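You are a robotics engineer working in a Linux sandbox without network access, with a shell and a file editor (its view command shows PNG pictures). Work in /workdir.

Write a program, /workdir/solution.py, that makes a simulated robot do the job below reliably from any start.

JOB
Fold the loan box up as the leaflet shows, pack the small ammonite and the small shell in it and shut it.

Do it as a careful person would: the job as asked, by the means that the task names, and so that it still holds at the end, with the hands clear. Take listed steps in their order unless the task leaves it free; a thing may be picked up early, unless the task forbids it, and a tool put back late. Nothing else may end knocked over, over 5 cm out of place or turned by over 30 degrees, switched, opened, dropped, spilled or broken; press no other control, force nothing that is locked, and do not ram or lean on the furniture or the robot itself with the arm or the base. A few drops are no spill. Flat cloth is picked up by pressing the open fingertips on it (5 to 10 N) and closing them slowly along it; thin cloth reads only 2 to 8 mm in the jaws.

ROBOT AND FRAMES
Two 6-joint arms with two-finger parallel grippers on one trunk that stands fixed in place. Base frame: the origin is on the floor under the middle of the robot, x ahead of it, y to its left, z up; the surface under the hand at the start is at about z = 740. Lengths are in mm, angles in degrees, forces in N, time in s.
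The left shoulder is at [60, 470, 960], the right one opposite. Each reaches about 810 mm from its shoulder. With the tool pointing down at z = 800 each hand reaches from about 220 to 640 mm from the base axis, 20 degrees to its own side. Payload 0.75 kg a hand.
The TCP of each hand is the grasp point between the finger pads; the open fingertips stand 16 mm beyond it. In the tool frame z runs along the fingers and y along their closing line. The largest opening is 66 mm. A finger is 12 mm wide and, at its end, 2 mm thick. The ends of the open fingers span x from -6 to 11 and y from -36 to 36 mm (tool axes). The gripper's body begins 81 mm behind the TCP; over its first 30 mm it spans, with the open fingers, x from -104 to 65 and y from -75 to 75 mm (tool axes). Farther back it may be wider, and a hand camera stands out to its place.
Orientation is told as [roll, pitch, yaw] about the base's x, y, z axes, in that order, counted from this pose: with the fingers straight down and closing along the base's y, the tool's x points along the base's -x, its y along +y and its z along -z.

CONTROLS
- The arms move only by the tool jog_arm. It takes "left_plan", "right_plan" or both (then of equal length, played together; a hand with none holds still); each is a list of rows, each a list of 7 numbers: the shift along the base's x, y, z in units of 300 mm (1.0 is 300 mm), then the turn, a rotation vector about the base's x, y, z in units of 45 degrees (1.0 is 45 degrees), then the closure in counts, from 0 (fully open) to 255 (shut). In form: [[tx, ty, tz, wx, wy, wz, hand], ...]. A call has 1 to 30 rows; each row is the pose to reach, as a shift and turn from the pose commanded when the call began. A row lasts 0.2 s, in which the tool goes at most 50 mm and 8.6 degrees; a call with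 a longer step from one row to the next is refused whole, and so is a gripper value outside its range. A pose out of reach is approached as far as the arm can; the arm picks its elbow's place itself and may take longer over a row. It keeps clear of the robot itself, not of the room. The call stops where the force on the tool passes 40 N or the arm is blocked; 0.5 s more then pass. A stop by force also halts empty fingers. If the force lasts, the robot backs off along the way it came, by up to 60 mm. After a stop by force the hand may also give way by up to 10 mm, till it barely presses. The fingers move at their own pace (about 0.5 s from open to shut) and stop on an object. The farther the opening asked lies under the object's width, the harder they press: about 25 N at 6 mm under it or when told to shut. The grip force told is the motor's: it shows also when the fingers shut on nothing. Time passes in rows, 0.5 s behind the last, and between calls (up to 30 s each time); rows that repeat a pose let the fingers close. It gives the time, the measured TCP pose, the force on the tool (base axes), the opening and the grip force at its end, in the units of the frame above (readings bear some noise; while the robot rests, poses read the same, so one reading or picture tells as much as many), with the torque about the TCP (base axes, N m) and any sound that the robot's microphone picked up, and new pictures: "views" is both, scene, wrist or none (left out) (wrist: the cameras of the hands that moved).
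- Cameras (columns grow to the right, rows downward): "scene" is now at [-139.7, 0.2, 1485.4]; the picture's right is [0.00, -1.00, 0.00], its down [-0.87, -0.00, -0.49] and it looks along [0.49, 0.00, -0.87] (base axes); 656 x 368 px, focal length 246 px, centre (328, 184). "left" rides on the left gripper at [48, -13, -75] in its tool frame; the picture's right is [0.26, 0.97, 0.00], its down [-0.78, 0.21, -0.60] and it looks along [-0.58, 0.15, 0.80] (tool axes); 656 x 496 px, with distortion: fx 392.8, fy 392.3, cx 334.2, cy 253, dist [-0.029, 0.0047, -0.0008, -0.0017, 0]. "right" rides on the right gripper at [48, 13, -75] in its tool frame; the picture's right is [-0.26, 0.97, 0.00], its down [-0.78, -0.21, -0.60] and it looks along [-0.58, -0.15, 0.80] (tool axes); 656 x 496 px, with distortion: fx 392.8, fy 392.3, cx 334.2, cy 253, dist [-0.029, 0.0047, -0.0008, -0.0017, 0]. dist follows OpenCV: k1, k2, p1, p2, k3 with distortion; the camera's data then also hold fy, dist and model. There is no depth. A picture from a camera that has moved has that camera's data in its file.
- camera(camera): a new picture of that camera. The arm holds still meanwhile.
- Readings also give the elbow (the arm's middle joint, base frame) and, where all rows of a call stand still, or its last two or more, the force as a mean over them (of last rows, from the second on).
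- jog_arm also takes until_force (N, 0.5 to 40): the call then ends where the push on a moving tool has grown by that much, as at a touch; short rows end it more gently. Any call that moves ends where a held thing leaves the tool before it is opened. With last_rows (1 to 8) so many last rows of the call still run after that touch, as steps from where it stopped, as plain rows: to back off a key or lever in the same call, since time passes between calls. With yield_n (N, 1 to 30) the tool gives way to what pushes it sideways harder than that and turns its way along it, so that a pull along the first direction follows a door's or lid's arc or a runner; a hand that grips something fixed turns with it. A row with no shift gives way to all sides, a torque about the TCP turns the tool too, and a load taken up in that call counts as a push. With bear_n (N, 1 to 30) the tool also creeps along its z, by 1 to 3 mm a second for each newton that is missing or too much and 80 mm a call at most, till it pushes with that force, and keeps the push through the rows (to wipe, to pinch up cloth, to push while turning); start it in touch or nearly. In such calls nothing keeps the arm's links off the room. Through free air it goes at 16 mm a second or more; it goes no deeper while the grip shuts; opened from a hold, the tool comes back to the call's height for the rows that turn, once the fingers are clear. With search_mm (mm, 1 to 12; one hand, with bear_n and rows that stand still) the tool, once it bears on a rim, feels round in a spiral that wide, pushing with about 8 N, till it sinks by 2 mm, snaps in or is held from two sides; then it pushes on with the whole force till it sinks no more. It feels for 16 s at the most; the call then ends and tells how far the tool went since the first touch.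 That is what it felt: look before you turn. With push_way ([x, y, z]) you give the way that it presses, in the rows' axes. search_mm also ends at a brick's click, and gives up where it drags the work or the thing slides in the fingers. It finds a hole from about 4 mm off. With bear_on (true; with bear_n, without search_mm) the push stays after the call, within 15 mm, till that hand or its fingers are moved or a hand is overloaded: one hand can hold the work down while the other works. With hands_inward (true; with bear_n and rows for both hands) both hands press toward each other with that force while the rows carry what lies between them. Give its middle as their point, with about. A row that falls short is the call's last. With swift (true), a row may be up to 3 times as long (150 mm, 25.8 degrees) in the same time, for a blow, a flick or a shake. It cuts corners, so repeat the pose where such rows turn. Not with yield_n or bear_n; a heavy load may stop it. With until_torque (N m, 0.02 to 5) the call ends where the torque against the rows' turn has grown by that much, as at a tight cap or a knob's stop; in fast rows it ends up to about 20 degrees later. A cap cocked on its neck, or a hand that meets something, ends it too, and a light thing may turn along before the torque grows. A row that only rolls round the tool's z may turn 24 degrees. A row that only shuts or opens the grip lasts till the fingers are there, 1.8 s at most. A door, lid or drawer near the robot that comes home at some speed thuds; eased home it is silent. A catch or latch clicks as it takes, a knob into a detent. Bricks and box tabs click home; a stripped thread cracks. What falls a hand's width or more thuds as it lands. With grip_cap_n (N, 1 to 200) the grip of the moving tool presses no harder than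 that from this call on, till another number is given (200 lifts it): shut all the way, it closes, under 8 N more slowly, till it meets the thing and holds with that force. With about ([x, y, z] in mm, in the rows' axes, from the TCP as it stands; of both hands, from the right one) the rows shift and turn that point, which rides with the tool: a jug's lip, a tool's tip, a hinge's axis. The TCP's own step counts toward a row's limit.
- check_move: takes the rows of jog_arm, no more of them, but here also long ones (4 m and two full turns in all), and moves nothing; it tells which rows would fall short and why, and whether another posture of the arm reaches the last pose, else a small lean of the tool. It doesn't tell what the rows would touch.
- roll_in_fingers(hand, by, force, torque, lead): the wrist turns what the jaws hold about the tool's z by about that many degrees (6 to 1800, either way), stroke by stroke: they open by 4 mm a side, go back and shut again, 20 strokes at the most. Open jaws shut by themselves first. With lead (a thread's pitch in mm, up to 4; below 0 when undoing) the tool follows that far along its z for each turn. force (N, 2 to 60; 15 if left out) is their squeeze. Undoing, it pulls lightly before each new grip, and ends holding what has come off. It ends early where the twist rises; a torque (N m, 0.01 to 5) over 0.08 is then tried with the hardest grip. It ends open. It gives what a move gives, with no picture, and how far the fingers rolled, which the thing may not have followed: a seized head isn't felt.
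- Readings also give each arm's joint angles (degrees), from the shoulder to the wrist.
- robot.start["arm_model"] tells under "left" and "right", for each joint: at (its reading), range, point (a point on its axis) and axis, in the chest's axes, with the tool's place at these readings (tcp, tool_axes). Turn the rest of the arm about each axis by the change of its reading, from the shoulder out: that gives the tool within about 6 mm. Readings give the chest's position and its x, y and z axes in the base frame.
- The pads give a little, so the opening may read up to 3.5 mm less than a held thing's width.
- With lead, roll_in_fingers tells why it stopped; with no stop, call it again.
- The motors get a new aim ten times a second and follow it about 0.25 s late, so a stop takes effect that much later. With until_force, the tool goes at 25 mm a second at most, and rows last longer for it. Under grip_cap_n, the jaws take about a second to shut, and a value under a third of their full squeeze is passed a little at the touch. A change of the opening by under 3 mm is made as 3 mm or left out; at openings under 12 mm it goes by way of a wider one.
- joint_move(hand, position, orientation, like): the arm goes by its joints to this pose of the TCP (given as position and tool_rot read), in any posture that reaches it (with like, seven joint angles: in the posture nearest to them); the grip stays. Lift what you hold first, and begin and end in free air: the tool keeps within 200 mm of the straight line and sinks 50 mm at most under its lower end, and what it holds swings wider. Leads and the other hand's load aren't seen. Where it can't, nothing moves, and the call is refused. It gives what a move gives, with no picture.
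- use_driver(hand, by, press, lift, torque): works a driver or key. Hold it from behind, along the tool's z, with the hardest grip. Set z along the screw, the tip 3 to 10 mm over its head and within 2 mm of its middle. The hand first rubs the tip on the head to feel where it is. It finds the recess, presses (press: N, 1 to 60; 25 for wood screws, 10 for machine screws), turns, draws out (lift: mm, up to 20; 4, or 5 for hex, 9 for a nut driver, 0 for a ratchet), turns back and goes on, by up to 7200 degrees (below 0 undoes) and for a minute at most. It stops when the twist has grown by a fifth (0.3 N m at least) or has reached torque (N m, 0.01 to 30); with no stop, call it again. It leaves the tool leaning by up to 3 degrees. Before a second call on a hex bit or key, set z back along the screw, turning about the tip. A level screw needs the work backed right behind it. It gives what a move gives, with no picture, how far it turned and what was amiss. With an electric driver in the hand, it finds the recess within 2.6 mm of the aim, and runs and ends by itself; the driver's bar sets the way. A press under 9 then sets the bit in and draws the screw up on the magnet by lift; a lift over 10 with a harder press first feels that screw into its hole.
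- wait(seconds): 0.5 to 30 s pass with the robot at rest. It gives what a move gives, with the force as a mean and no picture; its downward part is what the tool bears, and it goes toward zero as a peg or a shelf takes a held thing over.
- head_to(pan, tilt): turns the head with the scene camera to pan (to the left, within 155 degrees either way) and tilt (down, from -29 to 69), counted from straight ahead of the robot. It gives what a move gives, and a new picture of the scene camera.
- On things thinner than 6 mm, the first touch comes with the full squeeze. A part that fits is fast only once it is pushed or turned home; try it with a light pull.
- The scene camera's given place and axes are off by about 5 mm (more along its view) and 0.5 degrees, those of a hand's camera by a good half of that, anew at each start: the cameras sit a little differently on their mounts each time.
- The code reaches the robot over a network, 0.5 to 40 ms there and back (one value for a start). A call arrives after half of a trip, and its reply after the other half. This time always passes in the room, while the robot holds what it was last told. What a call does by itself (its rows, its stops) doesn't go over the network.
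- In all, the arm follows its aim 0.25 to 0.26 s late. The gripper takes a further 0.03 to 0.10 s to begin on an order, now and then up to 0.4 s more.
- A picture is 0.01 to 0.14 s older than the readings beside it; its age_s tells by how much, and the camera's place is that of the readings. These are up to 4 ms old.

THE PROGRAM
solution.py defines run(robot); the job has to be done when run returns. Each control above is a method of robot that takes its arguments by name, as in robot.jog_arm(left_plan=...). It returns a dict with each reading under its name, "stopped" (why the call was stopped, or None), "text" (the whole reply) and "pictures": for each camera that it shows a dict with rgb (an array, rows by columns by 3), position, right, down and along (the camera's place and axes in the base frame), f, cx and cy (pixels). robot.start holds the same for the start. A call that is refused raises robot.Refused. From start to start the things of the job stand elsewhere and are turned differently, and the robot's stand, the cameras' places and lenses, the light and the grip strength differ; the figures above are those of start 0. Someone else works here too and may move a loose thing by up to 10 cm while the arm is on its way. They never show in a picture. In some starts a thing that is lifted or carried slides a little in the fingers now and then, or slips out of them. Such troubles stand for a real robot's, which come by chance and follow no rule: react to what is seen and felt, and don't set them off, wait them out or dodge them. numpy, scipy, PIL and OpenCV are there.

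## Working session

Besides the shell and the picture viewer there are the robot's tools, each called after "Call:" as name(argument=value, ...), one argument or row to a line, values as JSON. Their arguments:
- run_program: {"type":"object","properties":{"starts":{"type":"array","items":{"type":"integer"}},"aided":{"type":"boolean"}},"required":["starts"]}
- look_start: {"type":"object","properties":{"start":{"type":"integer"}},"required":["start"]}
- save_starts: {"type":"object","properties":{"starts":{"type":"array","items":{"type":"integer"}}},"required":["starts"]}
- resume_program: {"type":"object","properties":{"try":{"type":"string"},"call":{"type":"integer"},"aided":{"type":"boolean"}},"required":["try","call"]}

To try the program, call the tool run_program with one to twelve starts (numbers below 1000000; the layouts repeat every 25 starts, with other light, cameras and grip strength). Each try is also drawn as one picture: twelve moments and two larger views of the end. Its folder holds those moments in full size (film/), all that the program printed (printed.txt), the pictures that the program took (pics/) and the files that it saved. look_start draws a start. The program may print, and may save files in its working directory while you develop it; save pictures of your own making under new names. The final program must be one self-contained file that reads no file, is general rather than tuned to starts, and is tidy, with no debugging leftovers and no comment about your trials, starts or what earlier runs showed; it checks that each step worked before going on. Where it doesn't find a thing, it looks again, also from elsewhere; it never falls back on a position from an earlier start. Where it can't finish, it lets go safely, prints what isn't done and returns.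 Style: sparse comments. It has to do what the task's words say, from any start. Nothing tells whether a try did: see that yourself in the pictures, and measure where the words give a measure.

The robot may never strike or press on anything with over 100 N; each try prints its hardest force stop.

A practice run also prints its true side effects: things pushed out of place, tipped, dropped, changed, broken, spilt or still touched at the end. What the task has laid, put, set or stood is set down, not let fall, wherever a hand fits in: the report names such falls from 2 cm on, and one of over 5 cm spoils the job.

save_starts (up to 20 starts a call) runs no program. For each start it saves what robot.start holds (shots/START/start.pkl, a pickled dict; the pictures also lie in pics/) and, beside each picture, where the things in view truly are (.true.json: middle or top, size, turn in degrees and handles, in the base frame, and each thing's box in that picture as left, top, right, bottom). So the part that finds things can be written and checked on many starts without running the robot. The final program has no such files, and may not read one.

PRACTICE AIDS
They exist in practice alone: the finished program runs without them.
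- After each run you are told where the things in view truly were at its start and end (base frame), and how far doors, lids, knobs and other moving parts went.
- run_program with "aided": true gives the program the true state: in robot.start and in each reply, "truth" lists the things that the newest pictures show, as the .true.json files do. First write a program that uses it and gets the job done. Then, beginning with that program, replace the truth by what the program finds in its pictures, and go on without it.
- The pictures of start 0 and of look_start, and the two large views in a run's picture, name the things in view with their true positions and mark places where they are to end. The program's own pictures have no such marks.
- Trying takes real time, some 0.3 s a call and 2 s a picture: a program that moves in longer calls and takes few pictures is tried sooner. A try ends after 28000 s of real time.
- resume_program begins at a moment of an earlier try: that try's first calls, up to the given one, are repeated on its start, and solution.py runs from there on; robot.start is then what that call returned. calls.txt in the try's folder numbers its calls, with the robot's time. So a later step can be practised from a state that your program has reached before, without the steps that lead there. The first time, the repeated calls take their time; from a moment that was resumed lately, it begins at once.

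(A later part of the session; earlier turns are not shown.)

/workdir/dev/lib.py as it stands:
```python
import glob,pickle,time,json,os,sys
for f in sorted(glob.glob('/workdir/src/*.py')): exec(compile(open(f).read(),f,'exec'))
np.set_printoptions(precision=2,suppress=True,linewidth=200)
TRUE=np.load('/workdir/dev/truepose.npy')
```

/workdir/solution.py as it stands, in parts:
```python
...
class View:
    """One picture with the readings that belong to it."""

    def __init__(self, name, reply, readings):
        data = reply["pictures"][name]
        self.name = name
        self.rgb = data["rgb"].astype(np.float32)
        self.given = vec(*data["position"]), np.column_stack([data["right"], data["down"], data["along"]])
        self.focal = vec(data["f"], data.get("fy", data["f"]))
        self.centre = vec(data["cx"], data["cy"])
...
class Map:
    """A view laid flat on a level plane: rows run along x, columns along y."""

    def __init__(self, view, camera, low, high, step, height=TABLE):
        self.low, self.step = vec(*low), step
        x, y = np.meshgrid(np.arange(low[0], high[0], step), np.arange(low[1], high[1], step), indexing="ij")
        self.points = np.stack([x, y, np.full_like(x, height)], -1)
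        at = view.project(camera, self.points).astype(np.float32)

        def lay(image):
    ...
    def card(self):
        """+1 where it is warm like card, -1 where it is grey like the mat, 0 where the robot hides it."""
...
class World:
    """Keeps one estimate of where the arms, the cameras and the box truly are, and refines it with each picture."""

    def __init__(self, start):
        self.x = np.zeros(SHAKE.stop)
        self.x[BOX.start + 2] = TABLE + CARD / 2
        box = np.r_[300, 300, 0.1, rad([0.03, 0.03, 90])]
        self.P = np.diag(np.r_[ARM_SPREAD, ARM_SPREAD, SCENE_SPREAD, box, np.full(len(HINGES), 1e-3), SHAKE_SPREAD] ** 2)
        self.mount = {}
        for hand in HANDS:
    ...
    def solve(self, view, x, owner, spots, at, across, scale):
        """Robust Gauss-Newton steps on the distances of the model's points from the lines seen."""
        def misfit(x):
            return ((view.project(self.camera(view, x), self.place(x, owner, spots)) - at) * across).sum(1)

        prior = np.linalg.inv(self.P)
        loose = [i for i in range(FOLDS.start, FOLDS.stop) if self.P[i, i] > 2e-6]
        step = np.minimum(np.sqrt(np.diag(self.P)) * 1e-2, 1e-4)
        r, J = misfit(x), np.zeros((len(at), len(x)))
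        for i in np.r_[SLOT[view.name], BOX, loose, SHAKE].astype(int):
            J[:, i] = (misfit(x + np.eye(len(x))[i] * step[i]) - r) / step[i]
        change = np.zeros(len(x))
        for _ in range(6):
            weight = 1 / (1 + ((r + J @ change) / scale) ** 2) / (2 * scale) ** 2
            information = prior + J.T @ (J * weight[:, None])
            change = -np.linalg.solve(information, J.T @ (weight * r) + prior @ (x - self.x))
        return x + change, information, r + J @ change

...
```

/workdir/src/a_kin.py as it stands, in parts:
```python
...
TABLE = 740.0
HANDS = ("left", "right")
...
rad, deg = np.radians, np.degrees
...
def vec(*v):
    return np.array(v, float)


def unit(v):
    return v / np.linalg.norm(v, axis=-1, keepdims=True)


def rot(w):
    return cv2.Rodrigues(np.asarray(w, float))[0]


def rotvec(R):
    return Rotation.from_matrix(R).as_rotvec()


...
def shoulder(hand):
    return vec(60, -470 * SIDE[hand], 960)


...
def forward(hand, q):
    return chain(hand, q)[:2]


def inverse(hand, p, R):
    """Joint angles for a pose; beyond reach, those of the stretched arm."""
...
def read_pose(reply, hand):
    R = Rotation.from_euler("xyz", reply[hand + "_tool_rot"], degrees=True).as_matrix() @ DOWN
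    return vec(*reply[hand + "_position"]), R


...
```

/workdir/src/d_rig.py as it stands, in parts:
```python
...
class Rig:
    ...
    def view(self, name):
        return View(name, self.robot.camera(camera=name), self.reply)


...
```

View /workdir/m.png

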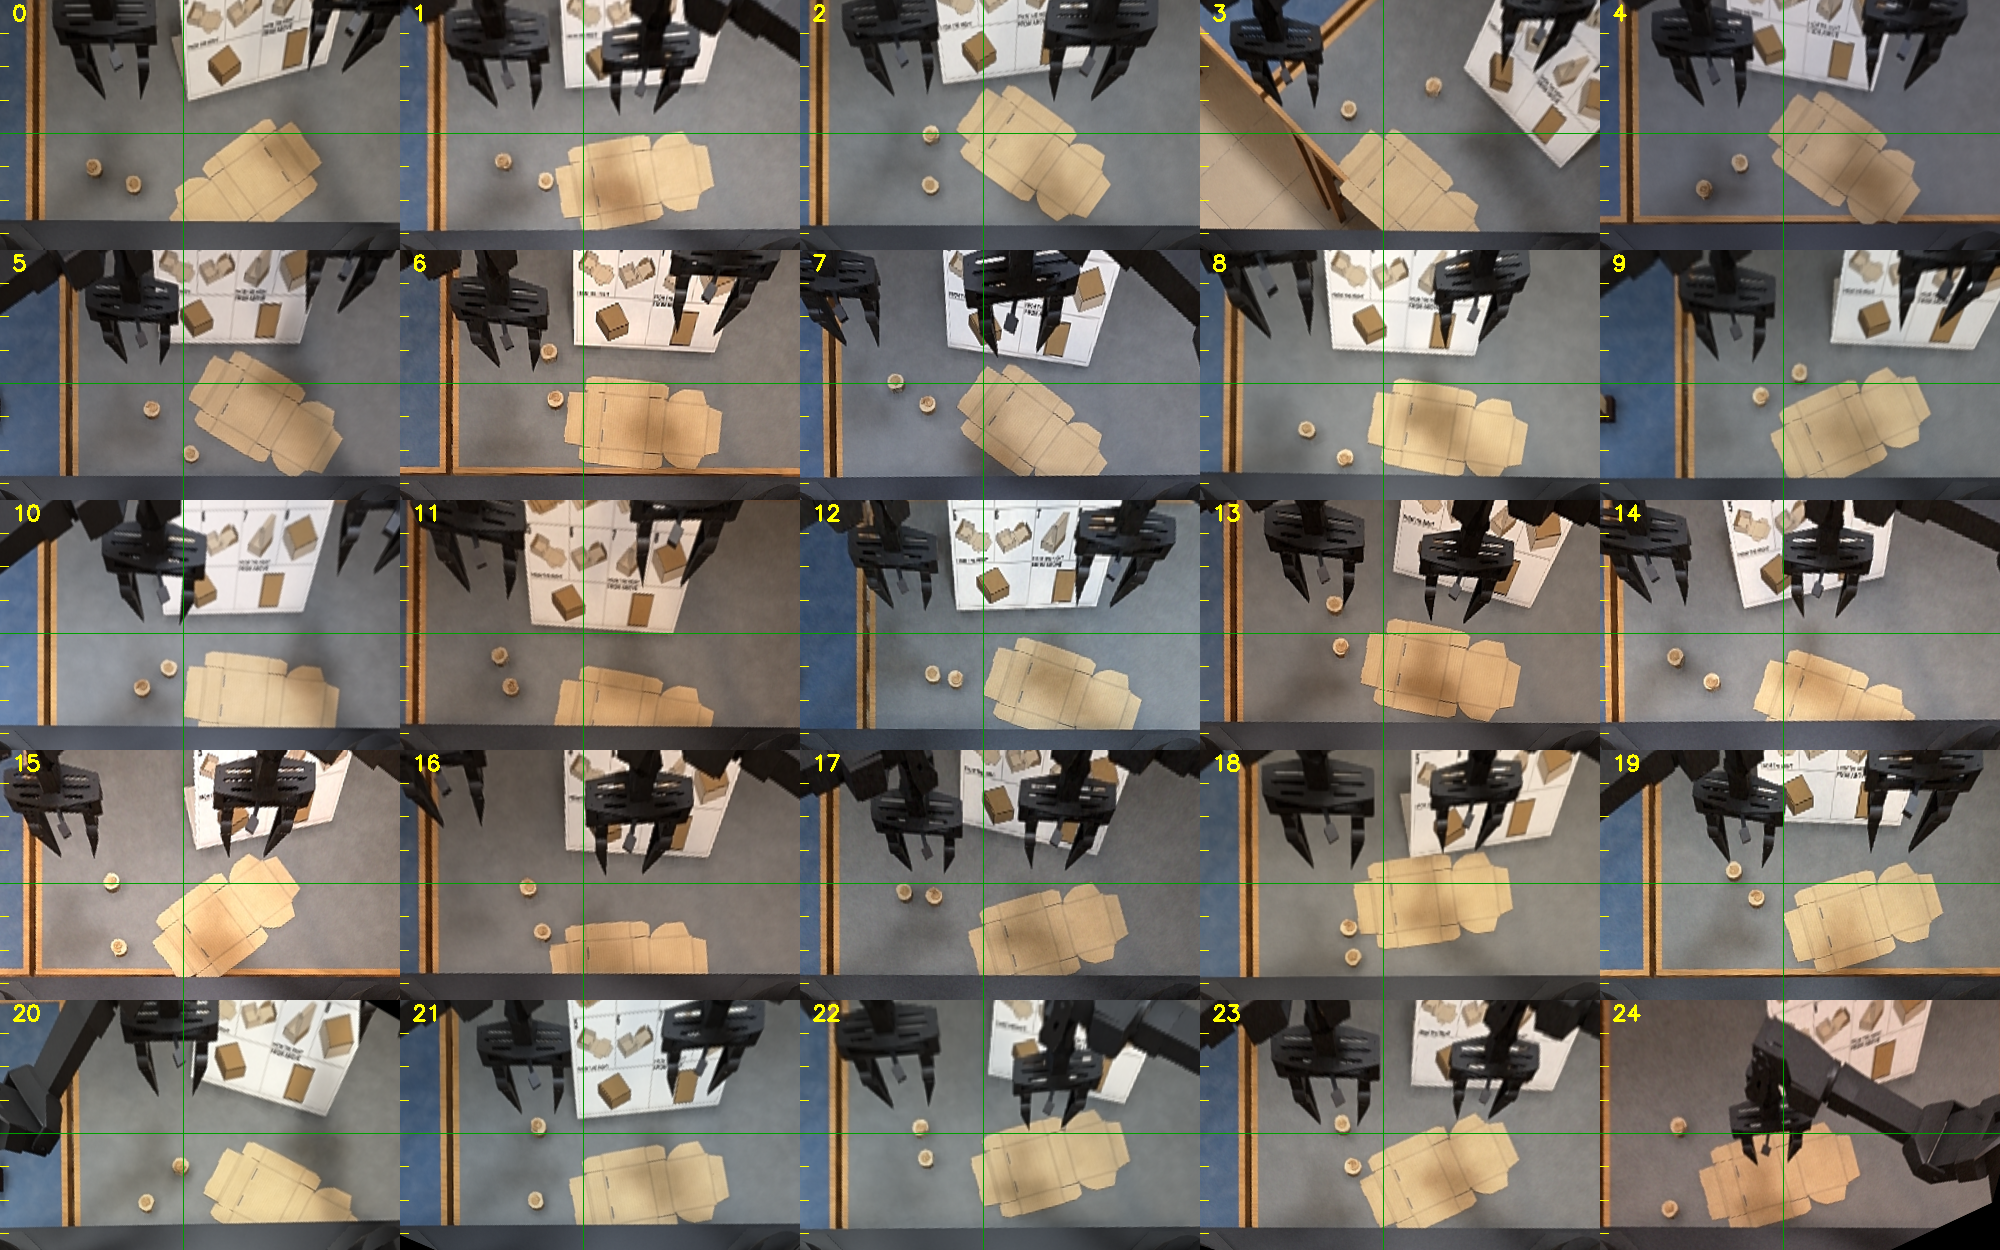

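```bash
cd /workdir && mkdir -p old && cp -r src dev/ops.py dev/dbg.py old/ && cat dev/collect.py dev/calib.py && python3 - <<'E'
import pickle
L=pickle.load(open('runs/004_start1/log.pkl','rb'))
print(type(L),len(L)); 
x=L[3]; print(type(x), x.keys() if hasattr(x,'keys') else [type(a) for a in x])
st=pickle.load(open('shots/1/start.pkl','rb'))
print(st.keys()); print({k:(v if k!='rgb' else v.shape) for k,v in st['pictures']['left'].items()})
print([ (j['range']) for j in st['arm_model']['left']['joints']] if 'joints' in st['arm_model']['left'] else st['arm_model']['left'])
E
grep -h "reach" runs/0*/printed.txt | sort | uniq -c | sort -rn | head -5; grep -h "stopped" runs/0*/printed.txt | cut -c1-250 | head -8
```

```text
CAMP={'left':np.array([47.7,-12.3,-74.4]),'right':np.array([47.6,12.6,-74.9])}
CAMA={'left':np.array([-0.5765,0.153,0.8026]),'right':np.array([-0.5765,-0.152,0.8026])}
def tiltR(az,tilt,yaw):
    az=np.radians(az); return Rot.from_rotvec(np.radians(tilt)*np.array([np.sin(az),-np.cos(az),0])).as_matrix()@Rz(np.radians(yaw))@R0
def okq(q): return q is not None and abs(q[3])<2.6 and 0.3<q[4]<2.1 and abs(q[5])<2.9 and q[1]<1.15 and q[2]>0.4
def run(robot):
    b=B(robot); rng=np.random.default_rng(1); log=[]
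    def rec(tag):
        r=dict(b.last); r['tag']=tag; r['cmd']=dict(b.cmd); log.append(r)
    rec('start')
    box=[t for t in robot.start['truth'] if t['name']=='loan box'][0]['centre']
    park={'left':([280,330,1000],rpy2R([0,0,0])),'right':([280,-400,1000],rpy2R([0,0,0]))}
    b.move(**park,views='both'); rec('park')
    for h in('right','left'):
        n=0
        while n<22:
            R=tiltR(SIDE[h]*rng.uniform(20,130),rng.uniform(0,45),rng.uniform(-110,110)+SIDE[h]*40)
            tgt=np.array(box)+[rng.uniform(-30,30),rng.uniform(-100,50),0]
            a=R@(CAMA[h]+[0.15,0,0.1]); a/=np.linalg.norm(a)
            if a[2]>-0.65: continue
            p=tgt-a*rng.uniform(170,330)-R@CAMP[h]
            if not(790<p[2]<1020 and 290<p[0]<480): continue
            p0,Rc=b.cmd[h]; w=Rot.from_matrix(R@Rc.T).as_rotvec()
            qs=[ik(h,p0+(p-p0)*t,Rot.from_rotvec(w*t).as_matrix()@Rc) for t in np.linspace(0,1,12)]
            if not all(map(okq,qs)) or np.abs(np.diff(qs,axis=0)).max()>0.5: continue
            if (p-R[:,2]*120)[0]<290 and p[2]<880: continue
            b.move(**{h:(p,R,0)},views='wrist'); rec(h); n+=1
        b.move(**{h:([380,-100*SIDE[h],900],rpy2R([0,0,0]))})
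        for g in(0,60,120,180,255):
            b.move(**{h:(*b.cmd[h],g)},hold=4,views='wrist'); rec(h+'grip')
        b.move(**{h:(*park[h],0)})
    pickle.dump(log,open('log.pkl','wb'))
from mosaic import *
np.set_printoptions(precision=2,suppress=True,linewidth=200)
C=pickle.load(open('dev/bacams.pkl','rb'))
def data(st,h):
    T=np.load('dev/truepose.npy')[st]; L=pickle.load(open(f'runs/004_start{st}/log.pkl','rb')); D=[]
    for c,(s,k),e in C:
        r=L[k]
        if s!=st or r['tag']!=h or e>.15: continue
        R=Rz(T[2]); pc=R@c['position']+[T[0],T[1],742]; Rc=R@np.stack([c['right'],c['down'],c['along']],1)
        g=r['pictures'][h]; p,Rr=np.array(r[h+'_position']),rpy2R(r[h+'_tool_rot'])
        q=ik(h,p,Rr); D.append(dict(q=q,dq=q-qread(L[k-1],h),pc=pc,Rc=Rc,mp=Rr.T@(g['position']-p),mR=Rr.T@np.stack([g['right'],g['down'],g['along']],1),qc=ik(h,*r['cmd'][h]),tq=np.array(r[h+'_contact_force'])))
    return D
def grav(h,q):
    p,R,O,A=fk(h,q,True); g=np.array([0,0,-9.81e-3])
    ms=[(.8,(O[1]+O[2])/2,2),(.75,(O[2]+O[3])/2,3),(.9,O[3]+R@[-15,0,90],6)]
    return np.array([sum(A[j]@np.cross(c-O[j],m*g) for m,c,n in ms if j<n) for j in range(6)])
if __name__=='__main__':
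  for st in(1,8):
    for h in SIDE:
        D=data(st,h); mp=np.mean([d['mp'] for d in D],0); mR=Rot.from_matrix([d['mR'] for d in D]).mean().as_matrix()
        for d in D: d['g']=grav(h,d['q'])
        if st==1: print(mp,Rot.from_matrix(mR).as_rotvec().round(4).tolist())
        for name,use in(('off',()),('off+g',('g',)),('off+g+sg',('g','sg')),('off+g+dir',('g','dir')),('off+sin',('sin',)),('all',('g','sg','dir','sin'))):
            def res(x,out=False):
                o=[]
                for d in D:
                    dq=x[:6]+('g' in use)*x[12:18]*d['g']+('sg' in use)*x[18:24]*np.tanh(d['g']/.05)+('dir' in use)*x[24:30]*np.sign(d['dq'])+('sin' in use)*(x[30:36]*np.sin(d['q'])+x[36:42]*np.cos(d['q']))
                    p,R=fk(h,d['q']+np.radians(dq)); Rt=d['Rc']@(mR@Rot.from_rotvec(np.radians(x[6:9])).as_matrix()).T; pt=d['pc']-Rt@(mp+x[9:12])
                    o.append([*(pt-p),*np.degrees(Rot.from_matrix(Rt@R.T).as_rotvec())])
                o=np.array(o)
                return o if out else np.r_[(o*[1,1,1,3,3,3]).ravel(),x*.1]
            if not use: print(st,h,len(D),'raw',np.sqrt((res(np.zeros(42),True)**2).mean(0)))
            x=least_squares(res,np.zeros(42),loss='soft_l1').x; print('  ',name,np.sqrt((res(x,True)**2).mean(0)),x[:6],x[6:12] if name=='all' else '',*[x[12+6*i:18+6*i] for i,u in enumerate(('g','sg','dir','sin','sin')) if u in use])
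<class 'list'> 56
<class 'dict'> dict_keys(['stopped', 'text', 'time', 'left_position', 'left_tool_rot', 'left_contact_force', 'left_ft_torque', 'left_finger_gap', 'left_gripper_force', 'left_joint angles', 'left_elbow', 'right_position', 'right_tool_rot', 'right_contact_force', 'right_ft_torque', 'right_finger_gap', 'right_gripper_force', 'right_joint angles', 'right_elbow', "right joints allow a turn about the tool's z of", 'chest position', 'chest axes', 'head pan, tilt', 'truth', 'pictures', 'tag', 'cmd'])
dict_keys(['stopped', 'text', 'time', 'left_position', 'left_tool_rot', 'left_contact_force', 'left_ft_torque', 'left_finger_gap', 'left_gripper_force', 'left_joint angles', 'left_elbow', 'right_position', 'right_tool_rot', 'right_contact_force', 'right_ft_torque', 'right_finger_gap', 'right_gripper_force', 'right_joint angles', 'right_elbow', 'chest position', 'chest axes', 'head pan, tilt', 'pictures', 'arm_model'])
{'position': array([ 277.5,  127.4, 1121.9]), 'right': array([-0.2539,  0.967 ,  0.0212]), 'down': array([0.785 , 0.1933, 0.5885]), 'along': array([ 0.565 ,  0.166 , -0.8083]), 'f': 392.8, 'cx': 334.2, 'cy': 253.0, 'fy': 392.3, 'dist': array([-0.029 ,  0.0047, -0.0008, -0.0017,  0.    ]), 'model': 'radial', 'age_s': 0.044, 'rgb': (496, 656, 3)}
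{'at': [51.23, 13.29, 0.0, 75.11, 0.05, 93.01, 51.0], 'range': [[-175.0, 175.0], [-104.0, 70.0], [0.0, 0.0], [2.0, 178.0], [-175.0, 175.0], [-105.0, 126.0], [-175.0, 175.0]], 'point': [[60.0, 470.0, -48.0], [60.0, 470.0, 0.0], [60.0, 470.0, 0.0], [139.5, 371.0, 278.3], [264.7, 215.2, 283.9], [327.3, 137.2, 286.6], [325.6, 139.2, 181.9]], 'axis': [[0.0, 0.0, -1.0], [0.7796, 0.6262, 0.0], [0.0, 0.0, 0.0], [0.7796, 0.6262, 0.0], [-0.626, 0.7793, -0.0279], [0.7796, 0.6262, -0.0009], [0.0161, -0.0186, 0.9997]], 'slides': [False, False, False, False, False, False, False], 'tcp': [324.2, 141.0, 87.0], 'tool_axes': [[-0.9999, 0.0031, 0.0154], [0.0033, 0.9998, 0.0186], [-0.0153, 0.0186, -0.9997]]}
      1    [58] left hand out of reach, approached as far as the arm can: row 1 (row 1: joint 2 at its end (1 is at the shoulder); short by 23.0 mm and 3.0 degrees)
      1    [57] left hand out of reach, approached as far as the arm can: row 1 (row 1: joint 2 at its end (1 is at the shoulder); short by 19.0 mm and 2.0 degrees)
      1    [43] left hand out of reach, approached as far as the arm can: row 1 (row 1: joint 2 at its end (1 is at the shoulder); short by 22.0 mm and 3.0 degrees)
      1    [42] left hand out of reach, approached as far as the arm can: row 1 (row 1: joint 2 at its end (1 is at the shoulder); short by 20.0 mm and 2.0 degrees)
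      1    [33] left hand out of reach, approached as far as the arm can: row 19 (row 19: joint 2 at its end (1 is at the shoulder); short by 13.0 mm and 1.0 degrees)
{'stopped': None, 'time': 2.0, 'left_position': [330.4, 248.8, 1019.5], 'left_tool_rot': [0.2, 0.2, 0.3], 'left_contact_force': [2.4, -1.8, 0.8], 'left_ft_torque': [0.09, 0.01, 0.02], 'left_finger_gap': 66.0, 'left_gripper_force': 0.0, 'left_joint an
   [47] stops so far: 1, the hardest at 65 N | stopped in row 8 (right hand): the force on the tool passed its limit at 65 N (the readings are from after the stop); the commanded pose is now the measured one
   [2] stopped in row 3 (left hand): the held thing left the tool; the commanded pose is now the measured one
   [33] stopped in row 2 (left hand): the force on the tool passed its limit at 46 N (the readings are from after the stop); the commanded pose is now the measured one
```

```bash
cd /workdir && cat > src/b_box.py <<'E'
# ---------------------------------------------------------------- the box
# Box frame: origin in the middle of the floor panel, x to its near side, y to its lid.

CARD = 3.0
HALF_X, HALF_Y, WALL = 81.5, 69.1, 49.1
FRONT_TOP, INNER_TOP, INNER_END = -118.2, -124.9, -172.3
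LID_ROOT, LID_END, FLAP_END = 118.1, 246.1, 287.9
EAR_ROOT, WING_ROOT, WING_END = 65.7, 77.1, 118.4


class Panel:
    """A part of the flat blank, made of convex pieces and hinged to its parent at `pivot`."""

    def __init__(self, parent, pivot, outward, *pieces):
        self.parent = parent
        self.pivot = vec(*pivot, 0)
        self.outward = vec(*outward, 0)
        self.axis = np.cross(self.outward, Z)
        self.solids = [np.array([(*p, z) for z in (-CARD / 2, CARD / 2) for p in piece]) for piece in pieces]
        self.bounds = self.solids[0].min(0), self.solids[0].max(0)
        self.span = ((self.solids[0] - self.pivot) @ self.outward).max()


def box_panels():
    def both(*half):
        return [*half, *((-x, y) for x, y in reversed(half))]

    tabs = [[(s * x, y) for x in (29, 61) for y in (INNER_END + 1, INNER_END - 3)] for s in (1, -1)]
    panels = {
        "floor": Panel(None, (0, 0), (0, 0), both((HALF_X, -HALF_Y), (HALF_X, HALF_Y))),
        "front": Panel("floor", (0, -HALF_Y), (0, -1), both((83.2, -HALF_Y), (83.2, FRONT_TOP))),
        "top": Panel("front", (0, FRONT_TOP), (0, -1), both((79.2, FRONT_TOP), (78.9, INNER_TOP))),
        "inner": Panel("top", (0, INNER_TOP), (0, -1), both((78.9, INNER_TOP), (76.1, INNER_END)), *tabs),
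        "back": Panel("floor", (0, HALF_Y), (0, 1), both((81.7, HALF_Y), (81.7, LID_ROOT))),
        "lid": Panel("back", (0, LID_ROOT), (0, 1), both((77.9, LID_ROOT), (77.9, LID_END))),
        "flap": Panel("lid", (0, LID_END), (0, 1), both((72.8, LID_END), (60.8, FLAP_END))),
    }
    side = [(HALF_X, -66.3), (130.9, -66.3), (130.9, 66.3), (HALF_X, 66.3)]
    wing = [(WING_ROOT, 124.9), (85.4, 126.6), (93.7, 132.2), (102.2, 141.6), (110.6, 154.7),
            (WING_END, 170.3), (WING_END, 224.6), (WING_ROOT, 240.7)]
    for s, name in ((1, "near"), (-1, "far")):
        panels[name + " side"] = Panel("floor", (s * HALF_X, 0), (s, 0), np.multiply(side, (s, 1)))
        for t, end, reach in ((-1, "front", 125.9), (1, "back", 122.7)):
            ear = [(85, EAR_ROOT), (85, reach), (119, reach), (129, reach - 20.2), (129, EAR_ROOT)]
            panels[f"{name} {end} ear"] = Panel(name + " side", (s * 106.7, t * EAR_ROOT), (0, t),
                                                np.multiply(ear, (s, t)))
        panels[name + " wing"] = Panel("lid", (s * WING_ROOT, 182.3), (s, 0), np.multiply(wing, (s, 1)))
    return panels


PANELS = box_panels()
HINGES = [name for name in PANELS if name != "floor"]
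SOLIDS = [(i, solid) for i, panel in enumerate(PANELS.values()) for solid in panel.solids]


def panel_frames(angles, origin, axes):
    """For each panel, (R, t) that takes a point of the flat blank to where it is."""
    frames = {"floor": (axes, origin)}
    for name, angle in zip(HINGES, angles):
        panel = PANELS[name]
        R, t = frames[panel.parent]
        fold = rot(panel.axis * angle)
        frames[name] = (R @ fold, t + R @ (panel.pivot - fold @ panel.pivot))
    return frames


def cast(points, eye):
    """Where the eye's rays through the points meet the table."""
    return eye + (points - eye) * (eye[2] - TABLE) / np.maximum(eye[2] - points[..., 2:], 20)


def shadows(frames, eye):
    """For each convex piece: its panel's number, and its outline as the eye sees it, on the blank and on the table."""
    frames, pieces = list(frames.values()), []
    for i, solid in SOLIDS:
        shadow = cast(solid @ frames[i][0].T + frames[i][1], eye)
        order = cv2.convexHull(shadow[:, :2].astype(np.float32), returnPoints=False)[:, 0]
        pieces.append((i, solid[order], shadow[order]))
    return pieces


def outline(frames, eye):
    """Points where the eye sees the box against the table: their panel, place on the blank, and outward direction."""
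    owner, spots, normals, fences = [], [], [], []
    for i, corners, shadow in shadows(frames, eye):
        outward = unit(np.cross(np.roll(shadow, -1, 0) - shadow, Z) + 1e-9)
        fences.append((outward, (outward * shadow).sum(1)))
        for a, b, normal in zip(corners, np.roll(corners, -1, 0), outward):
            count = int((np.linalg.norm(b - a) - 2) / 3)
            spots += [a + (b - a) * (k + 1) / (count + 1) for k in range(count)]
            owner += [i] * count
            normals += [normal] * count
    owner, spots, normals = map(np.array, (owner, spots, normals))
    beside = cast(place(frames, owner, spots), eye) + normals * vec(0.1, 3, 6)[:, None, None]
    free = np.all([((beside @ outward.T - offsets).max(2) > 0).all(0) for outward, offsets in fences], 0)
    return owner[free], spots[free], normals[free]


def place(frames, owner, spots):
    R, t = map(np.array, zip(*frames.values()))
    return np.einsum("nij,nj->ni", R[owner], spots) + t[owner]


E
cat > src/c_vision.py <<'E'
# ---------------------------------------------------------------- seeing

WORK_AREA = (255, -450), (500, 300)


class View:
    """One picture with the readings that belong to it."""

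    def __init__(self, name, reply, readings):
        data = reply["pictures"][name]
        self.name = name
        self.given = vec(*data["position"]), np.column_stack([data["right"], data["down"], data["along"]])
        self.focal = vec(data["f"], data.get("fy", data["f"]))
        self.centre = vec(data["cx"], data["cy"])
        self.dist = np.zeros(5) if data.get("dist") is None else vec(*data["dist"])
        self.q = inverse(name, *read_pose(readings, name)) if name in HANDS else None
        rgb = data["rgb"].astype(np.float32)
        smooth = cv2.GaussianBlur(rgb, (0, 0), 1.0)
        self.light = smooth.sum(2) + 30
        dark = (smooth.max(2) < 0.33 * np.percentile(smooth.max(2), 90)) & (smooth[..., 0] - smooth[..., 2] < 22)
        size = 9 if name in HANDS else 3
        self.robot = cv2.dilate(cv2.morphologyEx(dark.astype(np.uint8), cv2.MORPH_OPEN, np.ones((size, size))),
                                np.ones((size - 2, size - 2))) > 0
        # Warmth is how much redder than the grey mat a pixel is, whatever its brightness.
        self.warmth = (smooth[..., 0] - smooth[..., 2]) / self.light
        table = Map(self, self.given, *WORK_AREA, 4.0)
        values = table.warmth[table.seen] if table.seen.sum() > 100 else self.warmth
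        mat = np.median(values[values < np.percentile(values, 10) + 0.05])
        self.warmth -= mat
        self.tint = rgb[..., 0] - rgb[..., 2] - mat * (rgb.sum(2) + 30)
        self.red = rgb[..., 0]

    def project(self, camera, points):
        local = (points - camera[0]) @ camera[1]
        depth = np.maximum(local[..., 2], 1e-3)
        x, y = np.clip(local[..., 0] / depth, -2, 2), np.clip(local[..., 1] / depth, -2, 2)
        k1, k2, p1, p2, k3 = self.dist
        r = x * x + y * y
        g = 1 + r * (k1 + r * (k2 + r * k3))
        bent = np.stack([x * g + 2 * p1 * x * y + p2 * (r + 2 * x * x),
                         y * g + 2 * p2 * x * y + p1 * (r + 2 * y * y)], -1)
        return np.where(local[..., 2:] > 10, bent * self.focal + self.centre, -1e4)

    def sample(self, image, at):
        return map_coordinates(np.where(self.robot, np.nan, image), [at[..., 1], at[..., 0]], order=1, cval=np.nan)


class Map:
    """A view laid flat on a level plane: rows run along x, columns along y."""

    def __init__(self, view, camera, low, high, step, height=TABLE):
        self.low, self.step, self.eye = vec(*low), step, camera[0]
        x, y = np.meshgrid(np.arange(low[0], high[0], step), np.arange(low[1], high[1], step), indexing="ij")
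        self.points = np.stack([x, y, np.full(x.shape, height)], -1)
        at = view.project(camera, self.points).astype(np.float32)
        self.light, self.warmth, clear = (cv2.remap(image, at[..., 0], at[..., 1], cv2.INTER_LINEAR) for image in
                                          (view.light, view.warmth, (~view.robot).astype(np.float32)))
        self.seen = clear > 0.99
        self.card = np.clip((self.warmth - 0.06) / 0.025, -1, 1) * self.seen

    def covered(self, frames):
        """The cells behind the box."""
        mask = np.zeros(self.seen.shape, np.uint8)
        for _, _, shadow in shadows(frames, self.eye):
            cells = (shadow[:, :2] - self.low)[:, ::-1] / self.step
            cv2.fillConvexPoly(mask, np.round(cells * 16).astype(np.int32), 1, shift=4)
        return mask

    def disc(self, radius):
        return cv2.getStructuringElement(cv2.MORPH_ELLIPSE, (int(radius / self.step) * 2 + 1,) * 2)

    def match(self, frames, reach):
        """The shift, within reach, that best lays the box on the card seen, and a score that is 1 in full view."""
        shape = self.covered(frames)
        ring, core = cv2.dilate(shape, self.disc(24)) - shape, cv2.erode(shape, self.disc(24))
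        pattern = (shape - 0.8 * core - ring).astype(np.float32)
        n = int(reach / self.step) + 1
        scores = cv2.matchTemplate(np.pad(self.card.astype(np.float32), n), pattern, cv2.TM_CCORR)
        shifts = (np.moveaxis(np.indices(scores.shape), 0, -1) - n) * self.step
        scores = scores / np.abs(pattern).sum() - 0.02 * (shifts ** 2).sum(2) / reach ** 2
        return scores.max(), shifts.reshape(-1, 2)[scores.argmax()]


# The state: errors of each arm (joints, foot, camera mount), of the scene camera, the box's pose, its hinges,
# and a small error of the camera that is new for each picture.
SLOT = {"left": slice(0, 18), "right": slice(18, 36), "scene": slice(36, 42)}
BOX, FOLDS, SHAKE = slice(42, 48), slice(48, 48 + len(HINGES)), slice(48 + len(HINGES), 54 + len(HINGES))
PLANAR = BOX.start + np.array([0, 1, 5])
FOLD = {name: FOLDS.start + i for i, name in enumerate(HINGES)}
ARM_SPREAD = np.r_[rad([1.2, 0.5, 0.5, 3, 3, 2]), 7, 4, 2, rad([0.3, 0.3, 0.01]), 2, 2, 2.5, rad([0.4, 0.4, 0.8])]
SCENE_SPREAD = np.r_[4, 4, 8, rad([0.5, 0.5, 0.5])]
SHAKE_SPREAD = np.r_[0.25, 0.25, 0.25, rad([0.06, 0.06, 0.06])]


class World:
    """Keeps one estimate of where the arms, the cameras and the box truly are, and refines it with each picture."""

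    def __init__(self, start):
        self.x = np.zeros(SHAKE.stop)
        self.x[BOX][:3] = 380, 0, TABLE + CARD / 2
        spread = np.r_[ARM_SPREAD, ARM_SPREAD, SCENE_SPREAD, 120, 120, 0.1, rad([0.03, 0.03, 60]),
                       np.full(len(HINGES), 1e-3), SHAKE_SPREAD]
        self.P = np.diag(spread ** 2)
        self.mount = {}
        for hand in HANDS:
            (p, R), (eye, axes) = read_pose(start, hand), View(hand, start, start).given
            self.mount[hand] = (eye - p) @ R, rot(rotvec(R.T @ axes))

    def tool(self, hand, q, x=None):
        c = (self.x if x is None else x)[SLOT[hand]]
        p, R = forward(hand, q + c[:6])
        lean = rot(c[9:12])
        return shoulder(hand) + c[6:9] + lean @ (p - shoulder(hand)), lean @ R

    def joints(self, hand, p, R):
        c = self.x[SLOT[hand]]
        lean = rot(c[9:12])
        return inverse(hand, shoulder(hand) + (p - shoulder(hand) - c[6:9]) @ lean, lean.T @ R) - c[:6]

    def camera(self, view, x=None):
        x = self.x if x is None else x
        eye, axes = view.given
        if view.name in HANDS:
            p, R = self.tool(view.name, view.q, x)
            eye, axes = p + R @ self.mount[view.name][0], R @ self.mount[view.name][1]
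        error = x[SLOT[view.name]][-6:] + x[SHAKE]
        return eye + axes @ error[:3], axes @ rot(error[3:])

    def box(self, x=None):
        b = (self.x if x is None else x)[BOX]
        return b[:3].copy(), rot(vec(b[3], b[4], 0)) @ rot(Z * b[5])

    def frames(self, x=None):
        x = self.x if x is None else x
        return panel_frames(x[FOLDS], *self.box(x))

    def angle(self, name):
        return deg(self.x[FOLD[name]])

    def doubt(self, name):
        return deg(np.sqrt(self.P[FOLD[name], FOLD[name]]))

    def assume(self, index, value, spread):
        self.x[index] = value
        self.P[index, :] = self.P[:, index] = 0
        self.P[index, index] = spread ** 2

    def assume_box(self, spread, pose=None):
        """Forgets all about the box's place but that it is near this (x, y, yaw)."""
        for i, value, s in zip(PLANAR, self.x[PLANAR] if pose is None else pose, (spread, spread, spread / 150)):
            self.assume(i, value, s)

    def assume_fold(self, name, angle, spread):
        self.assume(FOLD[name], rad(angle), rad(spread))

    def surroundings(self, view, x, step):
        centre = x[BOX][:2] + self.box(x)[1][:2, 1] * 40
        return Map(view, self.camera(view, x), centre - 400, centre + 400, step)

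    def find_box(self, view, x, reach, turn):
        """The state with the box shifted and turned so that it best covers the card in the view, and its score."""
        flat, fits = self.surroundings(view, x, 4.0), []
        for by in np.linspace(-turn, turn, 2 * int(turn / rad(4)) + 3):
            turned = x + np.eye(len(x))[PLANAR[2]] * by
            score, shift = flat.match(self.frames(turned), reach)
            turned[PLANAR[:2]] += shift
            fits.append((score, turned))
        return max(fits, key=lambda fit: fit[0])

    def find_folds(self, view, x, loose):
        """Tries the loose values in turn for those with which the box best covers the card in the view."""
        flat, spread = self.surroundings(view, x, 2.0), np.sqrt(np.diag(self.P))
        for narrowing in (1, 0.3, 0.15):
            for i in loose:
                values = x[i] + spread[i] * narrowing * np.linspace(-3, 3, 31 if spread[i] > rad(12) else 11)
                if i >= FOLDS.start:
                    values = np.clip(values, rad(-10), rad(135))
                tries = [np.where(np.arange(len(x)) == i, value, x) for value in values]
                x = max(tries, key=lambda t: flat.card[flat.covered(self.frames(t)) > 0].sum()
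                        - 4 * ((t[i] - self.x[i]) / spread[i]) ** 2)
        return x

    def edges(self, view, x, image, least, reach):
        """Looks across the box's outline for the step from card to mat."""
        camera, frames = self.camera(view, x), self.frames(x)
        owner, spots, normals = outline(frames, camera[0])
        shadow = cast(place(frames, owner, spots), camera[0])
        at, along, out = (view.project(camera, shadow + d) for d in (0, np.cross(Z, normals), normals))
        across = unit((along - at)[:, ::-1] * (1, -1) + 1e-9)
        across *= np.sign(((out - at) * across).sum(1))[:, None]
        steps = np.arange(-reach - 1.5, reach + 1.51, 0.5)
        profile = view.sample(image, at[:, None] + across[:, None] * steps[:, None])
        in_view = np.isfinite(profile[:, np.abs(steps) < 2]).all(1)
        drop = np.nan_to_num(profile[:, :-6] - profile[:, 6:]) * (1 - 0.3 * np.abs(steps[3:-3]) / reach)
        k, n = np.clip(drop.argmax(1), 1, drop.shape[1] - 2), np.arange(len(at))
        a, b, c = drop[n, k - 1], drop[n, k], drop[n, k + 1]
        offset = steps[k + 3] + 0.5 * np.clip(0.5 * (a - c) / np.minimum(a - 2 * b + c, -1e-6), -1, 1)
        found = b > least
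        return owner[found], spots[found], (at + across * offset[:, None])[found], across[found], in_view.sum()

    def solve(self, view, x, owner, spots, at, across, scale):
        """Robust Gauss-Newton steps on the distances of the model's points from the lines seen."""
        def misfit(x):
            return ((view.project(self.camera(view, x), place(self.frames(x), owner, spots)) - at) * across).sum(1)

        prior = np.linalg.inv(self.P)
        loose = [i for i in FOLD.values() if self.P[i, i] > 2e-6]
        step = np.minimum(np.sqrt(np.diag(self.P)) * 1e-2, 1e-4)
        r, J = misfit(x), np.zeros((len(at), len(x)))
        for i in np.r_[SLOT[view.name], BOX, loose, SHAKE].astype(int):
            J[:, i] = (misfit(x + np.eye(len(x))[i] * step[i]) - r) / step[i]
        change = np.zeros(len(x))
        for _ in range(6):
            weight = 1 / (1 + ((r + J @ change) / scale) ** 2) / (2 * scale) ** 2
            information = prior + J.T @ (J * weight[:, None])
            change = -np.linalg.solve(information, J.T @ (weight * r) + prior @ (x - self.x))
        return x + change, information, r + J @ change

    def explain(self, view, seen):
        """The likeliest state in which the view shows the box's floor plane as it does in the state `seen`."""
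        grid = np.array([(a, b, 0) for a in range(-150, 151, 75) for b in range(-200, 301, 100)], float)
        at = view.project(self.camera(view, seen), place(self.frames(seen), np.zeros(len(grid), int), grid))
        shown = (np.abs(at - view.centre) < view.centre * 1.3).all(1)
        spots, at, x = np.repeat(grid[shown], 2, 0), np.repeat(at[shown], 2, 0), seen
        for _ in range(2):
            x = self.solve(view, x, np.zeros(len(at), int), spots, at, np.tile(np.eye(2), (len(at) // 2, 1)), 4.0)[0]
        return x

    def update(self, view, reach=0):
        """Takes a picture into the estimate if the box's outline, sought within reach, fits; tells whether it did."""
        x = self.x
        if reach:
            x = self.find_box(view, x, reach, min(reach / 150, rad(40)))[1]
            x = self.explain(view, self.find_box(view, x, 15, rad(3))[1])
        loose = [FOLD[name] for name in HINGES if self.doubt(name) > 3]
        if loose:
            x = self.find_folds(view, x, [*loose, *PLANAR])
        size = 1.0 if view.name in HANDS else 0.4
        warm, tint = (np.clip(view.warmth, 0, 0.11), 0.035), (view.tint, 10)
        for image, reach, scale in ((warm, 24, 5), (warm, 12, 2.5), (warm, 6, 1), (tint, 3, 0.6), (tint, 3, 0.5)):
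            *found, expected = self.edges(view, x, *image, max(2, round(reach * size)))
            if len(found[0]) < 25:
                return False
            x, information, r = self.solve(view, x, *found, max(scale * size, 0.5))
        surprise = (x - self.x) @ np.linalg.solve(self.P, x - self.x)
        self.quality = (np.abs(r) < 1.2).sum(), expected, surprise
        if (np.abs(r) < 1.2).sum() < max(40, 0.6 * expected) or surprise > 100:
            return False
        self.x, self.P = x, np.linalg.inv(information)
        for i, spread in zip(range(SHAKE.start, SHAKE.stop), SHAKE_SPREAD):
            self.assume(i, 0, spread)
        return True


E
cat > dev/t.py <<'E'
exec(open('/workdir/dev/lib.py').read())
for st in (1,8):
    L=pickle.load(open(f'runs/004_start{st}/log.pkl','rb'))
    w=World(L[0]); v=View('scene',L[1],L[1]); t=time.time()
    sc,x=w.find_box(v,w.x,300,np.pi); print('scene',sc,x[PLANAR],TRUE[st],time.time()-t)
    w.assume_box(15,x[PLANAR]); print(w.update(v),w.quality,w.x[PLANAR])
    for h in ('right','left'):
        for r in [r for r in L if r['tag']==h][:12]:
            t=time.time(); v=View(h,r,r); w.quality=(0,0,0); ok=w.update(v,60); print(h,ok,np.round(w.quality),w.x[PLANAR]-TRUE[st][:3],round(time.time()-t,1))
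    print(deg(w.x[:6]),w.x[6:9],deg(w.x[18:24]),w.x[24:27]); x0=pickle.load(open(f'dev/cal{st}.pkl','rb'))[0]; print(deg(x0[:6]),x0[6:9],deg(x0[18:24]),x0[24:27])
E
python3 dev/t.py
```

```text
scene 0.7473403521135118 [348.   -96.    -2.94] [359.63 -91.92  -2.97] 0.3898274898529053
True (np.int64(433), np.int64(436), np.float64(0.8630589432612855)) [355.27 -94.62  -2.97]
right False [0 0 0] [-4.36 -2.7  -0.  ] 0.1
right True [161. 168.   2.] [-1.04 -2.96  0.  ] 0.2
right True [285. 284.   5.] [ 0.27 -1.81  0.  ] 0.2
right True [206. 204.   1.] [ 0.36 -1.33  0.  ] 0.2
right True [184. 187.   3.] [-0.48 -1.37  0.  ] 0.2
right True [152. 152.   2.] [-0.49 -1.3   0.  ] 0.2
right True [263. 264.   1.] [-0.48 -1.37  0.  ] 0.3
right True [273. 278.   1.] [-0.53 -1.29  0.  ] 0.3
right True [106. 109.   1.] [-0.48 -1.35  0.  ] 0.2
right True [157. 157.   0.] [-0.43 -1.4   0.  ] 0.2
right True [154. 171.   1.] [-0.41 -1.55  0.  ] 0.2
right True [213. 220.   1.] [-0.49 -1.53  0.  ] 0.2
left True [168. 169.   3.] [ 0.65 -0.81  0.  ] 0.2
left True [207. 207.   0.] [ 0.75 -0.97  0.  ] 0.2
left True [219. 217.   0.] [ 0.69 -1.01  0.  ] 0.3
left True [229. 228.   0.] [ 0.77 -0.93  0.  ] 0.2
left True [109. 109.   1.] [ 1.32 -0.8   0.  ] 0.2
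left True [191. 193.   1.] [ 1.59 -0.76  0.  ] 0.2
left True [196. 203.   1.] [ 1.68 -0.79  0.  ] 0.2
left True [184. 189.   1.] [ 1.82 -0.65 -0.  ] 0.2
left True [209. 212.   1.] [ 1.85 -0.66 -0.  ] 0.2
left True [205. 209.   0.] [ 1.96 -0.68 -0.  ] 0.2
left True [223. 226.   0.] [ 1.99 -0.73 -0.  ] 0.2
left True [216. 216.   1.] [ 1.95 -0.72 -0.  ] 0.2
[ 0.66  0.05 -0.03 -2.22 -2.07 -0.38] [-5.47 -2.27 -0.33] [ 0.69 -0.24 -0.31 -2.57 -1.08  0.16] [-3.62  1.15 -0.25]
[ 0.66 -0.05 -0.03 -2.2  -2.11 -0.41] [-5.49 -2.32  0.62] [ 0.76 -0.24 -0.27 -2.54 -1.08  0.27] [-2.78  0.49  0.13]
scene 0.7312970187102423 [ 368.   -136.      2.94] [ 366.96 -131.87    2.98] 0.3506629467010498
True (np.int64(424), np.int64(436), np.float64(1.7978052129468913)) [ 367.18 -135.82    2.97]
right True [147. 148.   5.] [ 0.72 -5.45 -0.02] 0.2
right True [168. 165.   1.] [ 0.89 -5.42 -0.02] 0.2
right True [259. 258.   1.] [ 0.66 -5.27 -0.02] 0.2
right True [271. 278.   2.] [ 1.02 -5.65 -0.01] 0.2
right True [224. 224.   1.] [ 1.06 -5.63 -0.01] 0.2
right True [129. 131.   0.] [ 1.08 -5.51 -0.01] 0.2
right True [141. 141.   0.] [ 1.04 -5.64 -0.01] 0.2
right True [265. 265.   1.] [ 1.07 -5.48 -0.01] 0.2
right True [246. 247.   2.] [ 1.07 -5.45 -0.01] 0.2
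right True [131. 129.   1.] [ 1.09 -5.52 -0.01] 0.3
right True [186. 182.   0.] [ 1.1  -5.54 -0.01] 0.2
right True [123. 125.   1.] [ 1.09 -5.57 -0.01] 0.2
left True [260. 260.   3.] [ 1.42 -6.05 -0.02] 0.2
left True [154. 158.   6.] [-0.2  -7.43 -0.01] 0.2
left True [179. 180.   6.] [-0.   -8.49 -0.01] 0.2
left True [140. 145.  23.] [ 0.69 -7.34 -0.02] 0.2
left True [206. 206.  19.] [ 0.55 -7.31 -0.02] 0.2
left True [234. 234.   9.] [ 0.59 -7.88 -0.02] 0.2
left True [218. 220.   3.] [ 0.59 -8.12 -0.02] 0.4
left True [231. 233.   3.] [ 0.58 -8.25 -0.02] 0.2
left True [127. 127.  14.] [ 0.71 -8.5  -0.02] 0.2
left True [188. 196.   1.] [ 0.69 -8.45 -0.02] 0.2
left True [220. 220.   2.] [ 0.68 -8.49 -0.02] 0.3
left True [235. 237.  24.] [ 0.6  -8.8  -0.02] 0.2
[ 0.32 -0.67  0.07  3.7  -3.4   0.91] [ 1.97  1.49 -2.24] [-0.06 -0.09  0.28 -3.47 -0.45 -3.54] [-5.17  0.09 -0.05]
[ 0.75 -0.52 -0.12  3.66 -3.38  0.88] [6.48 1.36 0.56] [-0.6  -0.2   0.3  -3.49 -0.45 -3.67] [-8.2  -0.58  0.3 ]
```

```bash
cd /workdir && cat > dev/t.py <<'E'
exec(open('/workdir/dev/lib.py').read())
ims=[]
for s in (0,1,4,6,8,12,13,15,18,22):
    st=pickle.load(open(f'shots/{s}/start.pkl','rb'))
    for n in ('left','scene'):
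        v=View(n,st,st)
        th={}
        for f in glob.glob(f'shots/{s}/pics/*{n}.true.json'):
            for t in json.load(open(f))['things']:
                if t['name'].startswith('small'): th[t['name']]=t
        for t in list(th.values())[:1]:
            b=t['box']; cx,cy=(b[0]+b[2])//2,(b[1]+b[3])//2; r=50 if n=='left' else 17
            rgb=cv2.getRectSubPix(st['pictures'][n]['rgb'][...,::-1].copy(),(2*r,2*r),(float(cx),float(cy)))
            wm=cv2.getRectSubPix(v.warmth,(2*r,2*r),(float(cx),float(cy)))
            wm=cv2.applyColorMap(np.clip((wm+.02)/.14*255,0,255).astype(np.uint8),cv2.COLORMAP_JET)
            ims.append(np.vstack([cv2.resize(a,(150,150)) for a in (rgb,wm)]))
while len(ims)%9: ims.append(ims[0]*0)
cv2.imwrite('m.png',np.vstack([np.hstack(ims[i:i+9]) for i in range(0,len(ims),9)]))
E
python3 dev/t.py
```

```text
Traceback (most recent call last):
  File "/workdir/dev/t.py", line 12, in <module>
    b=t['box']; cx,cy=(b[0]+b[2])//2,(b[1]+b[3])//2; r=50 if n=='left' else 17
      ~^^^^^^^
KeyError: 'box'
```

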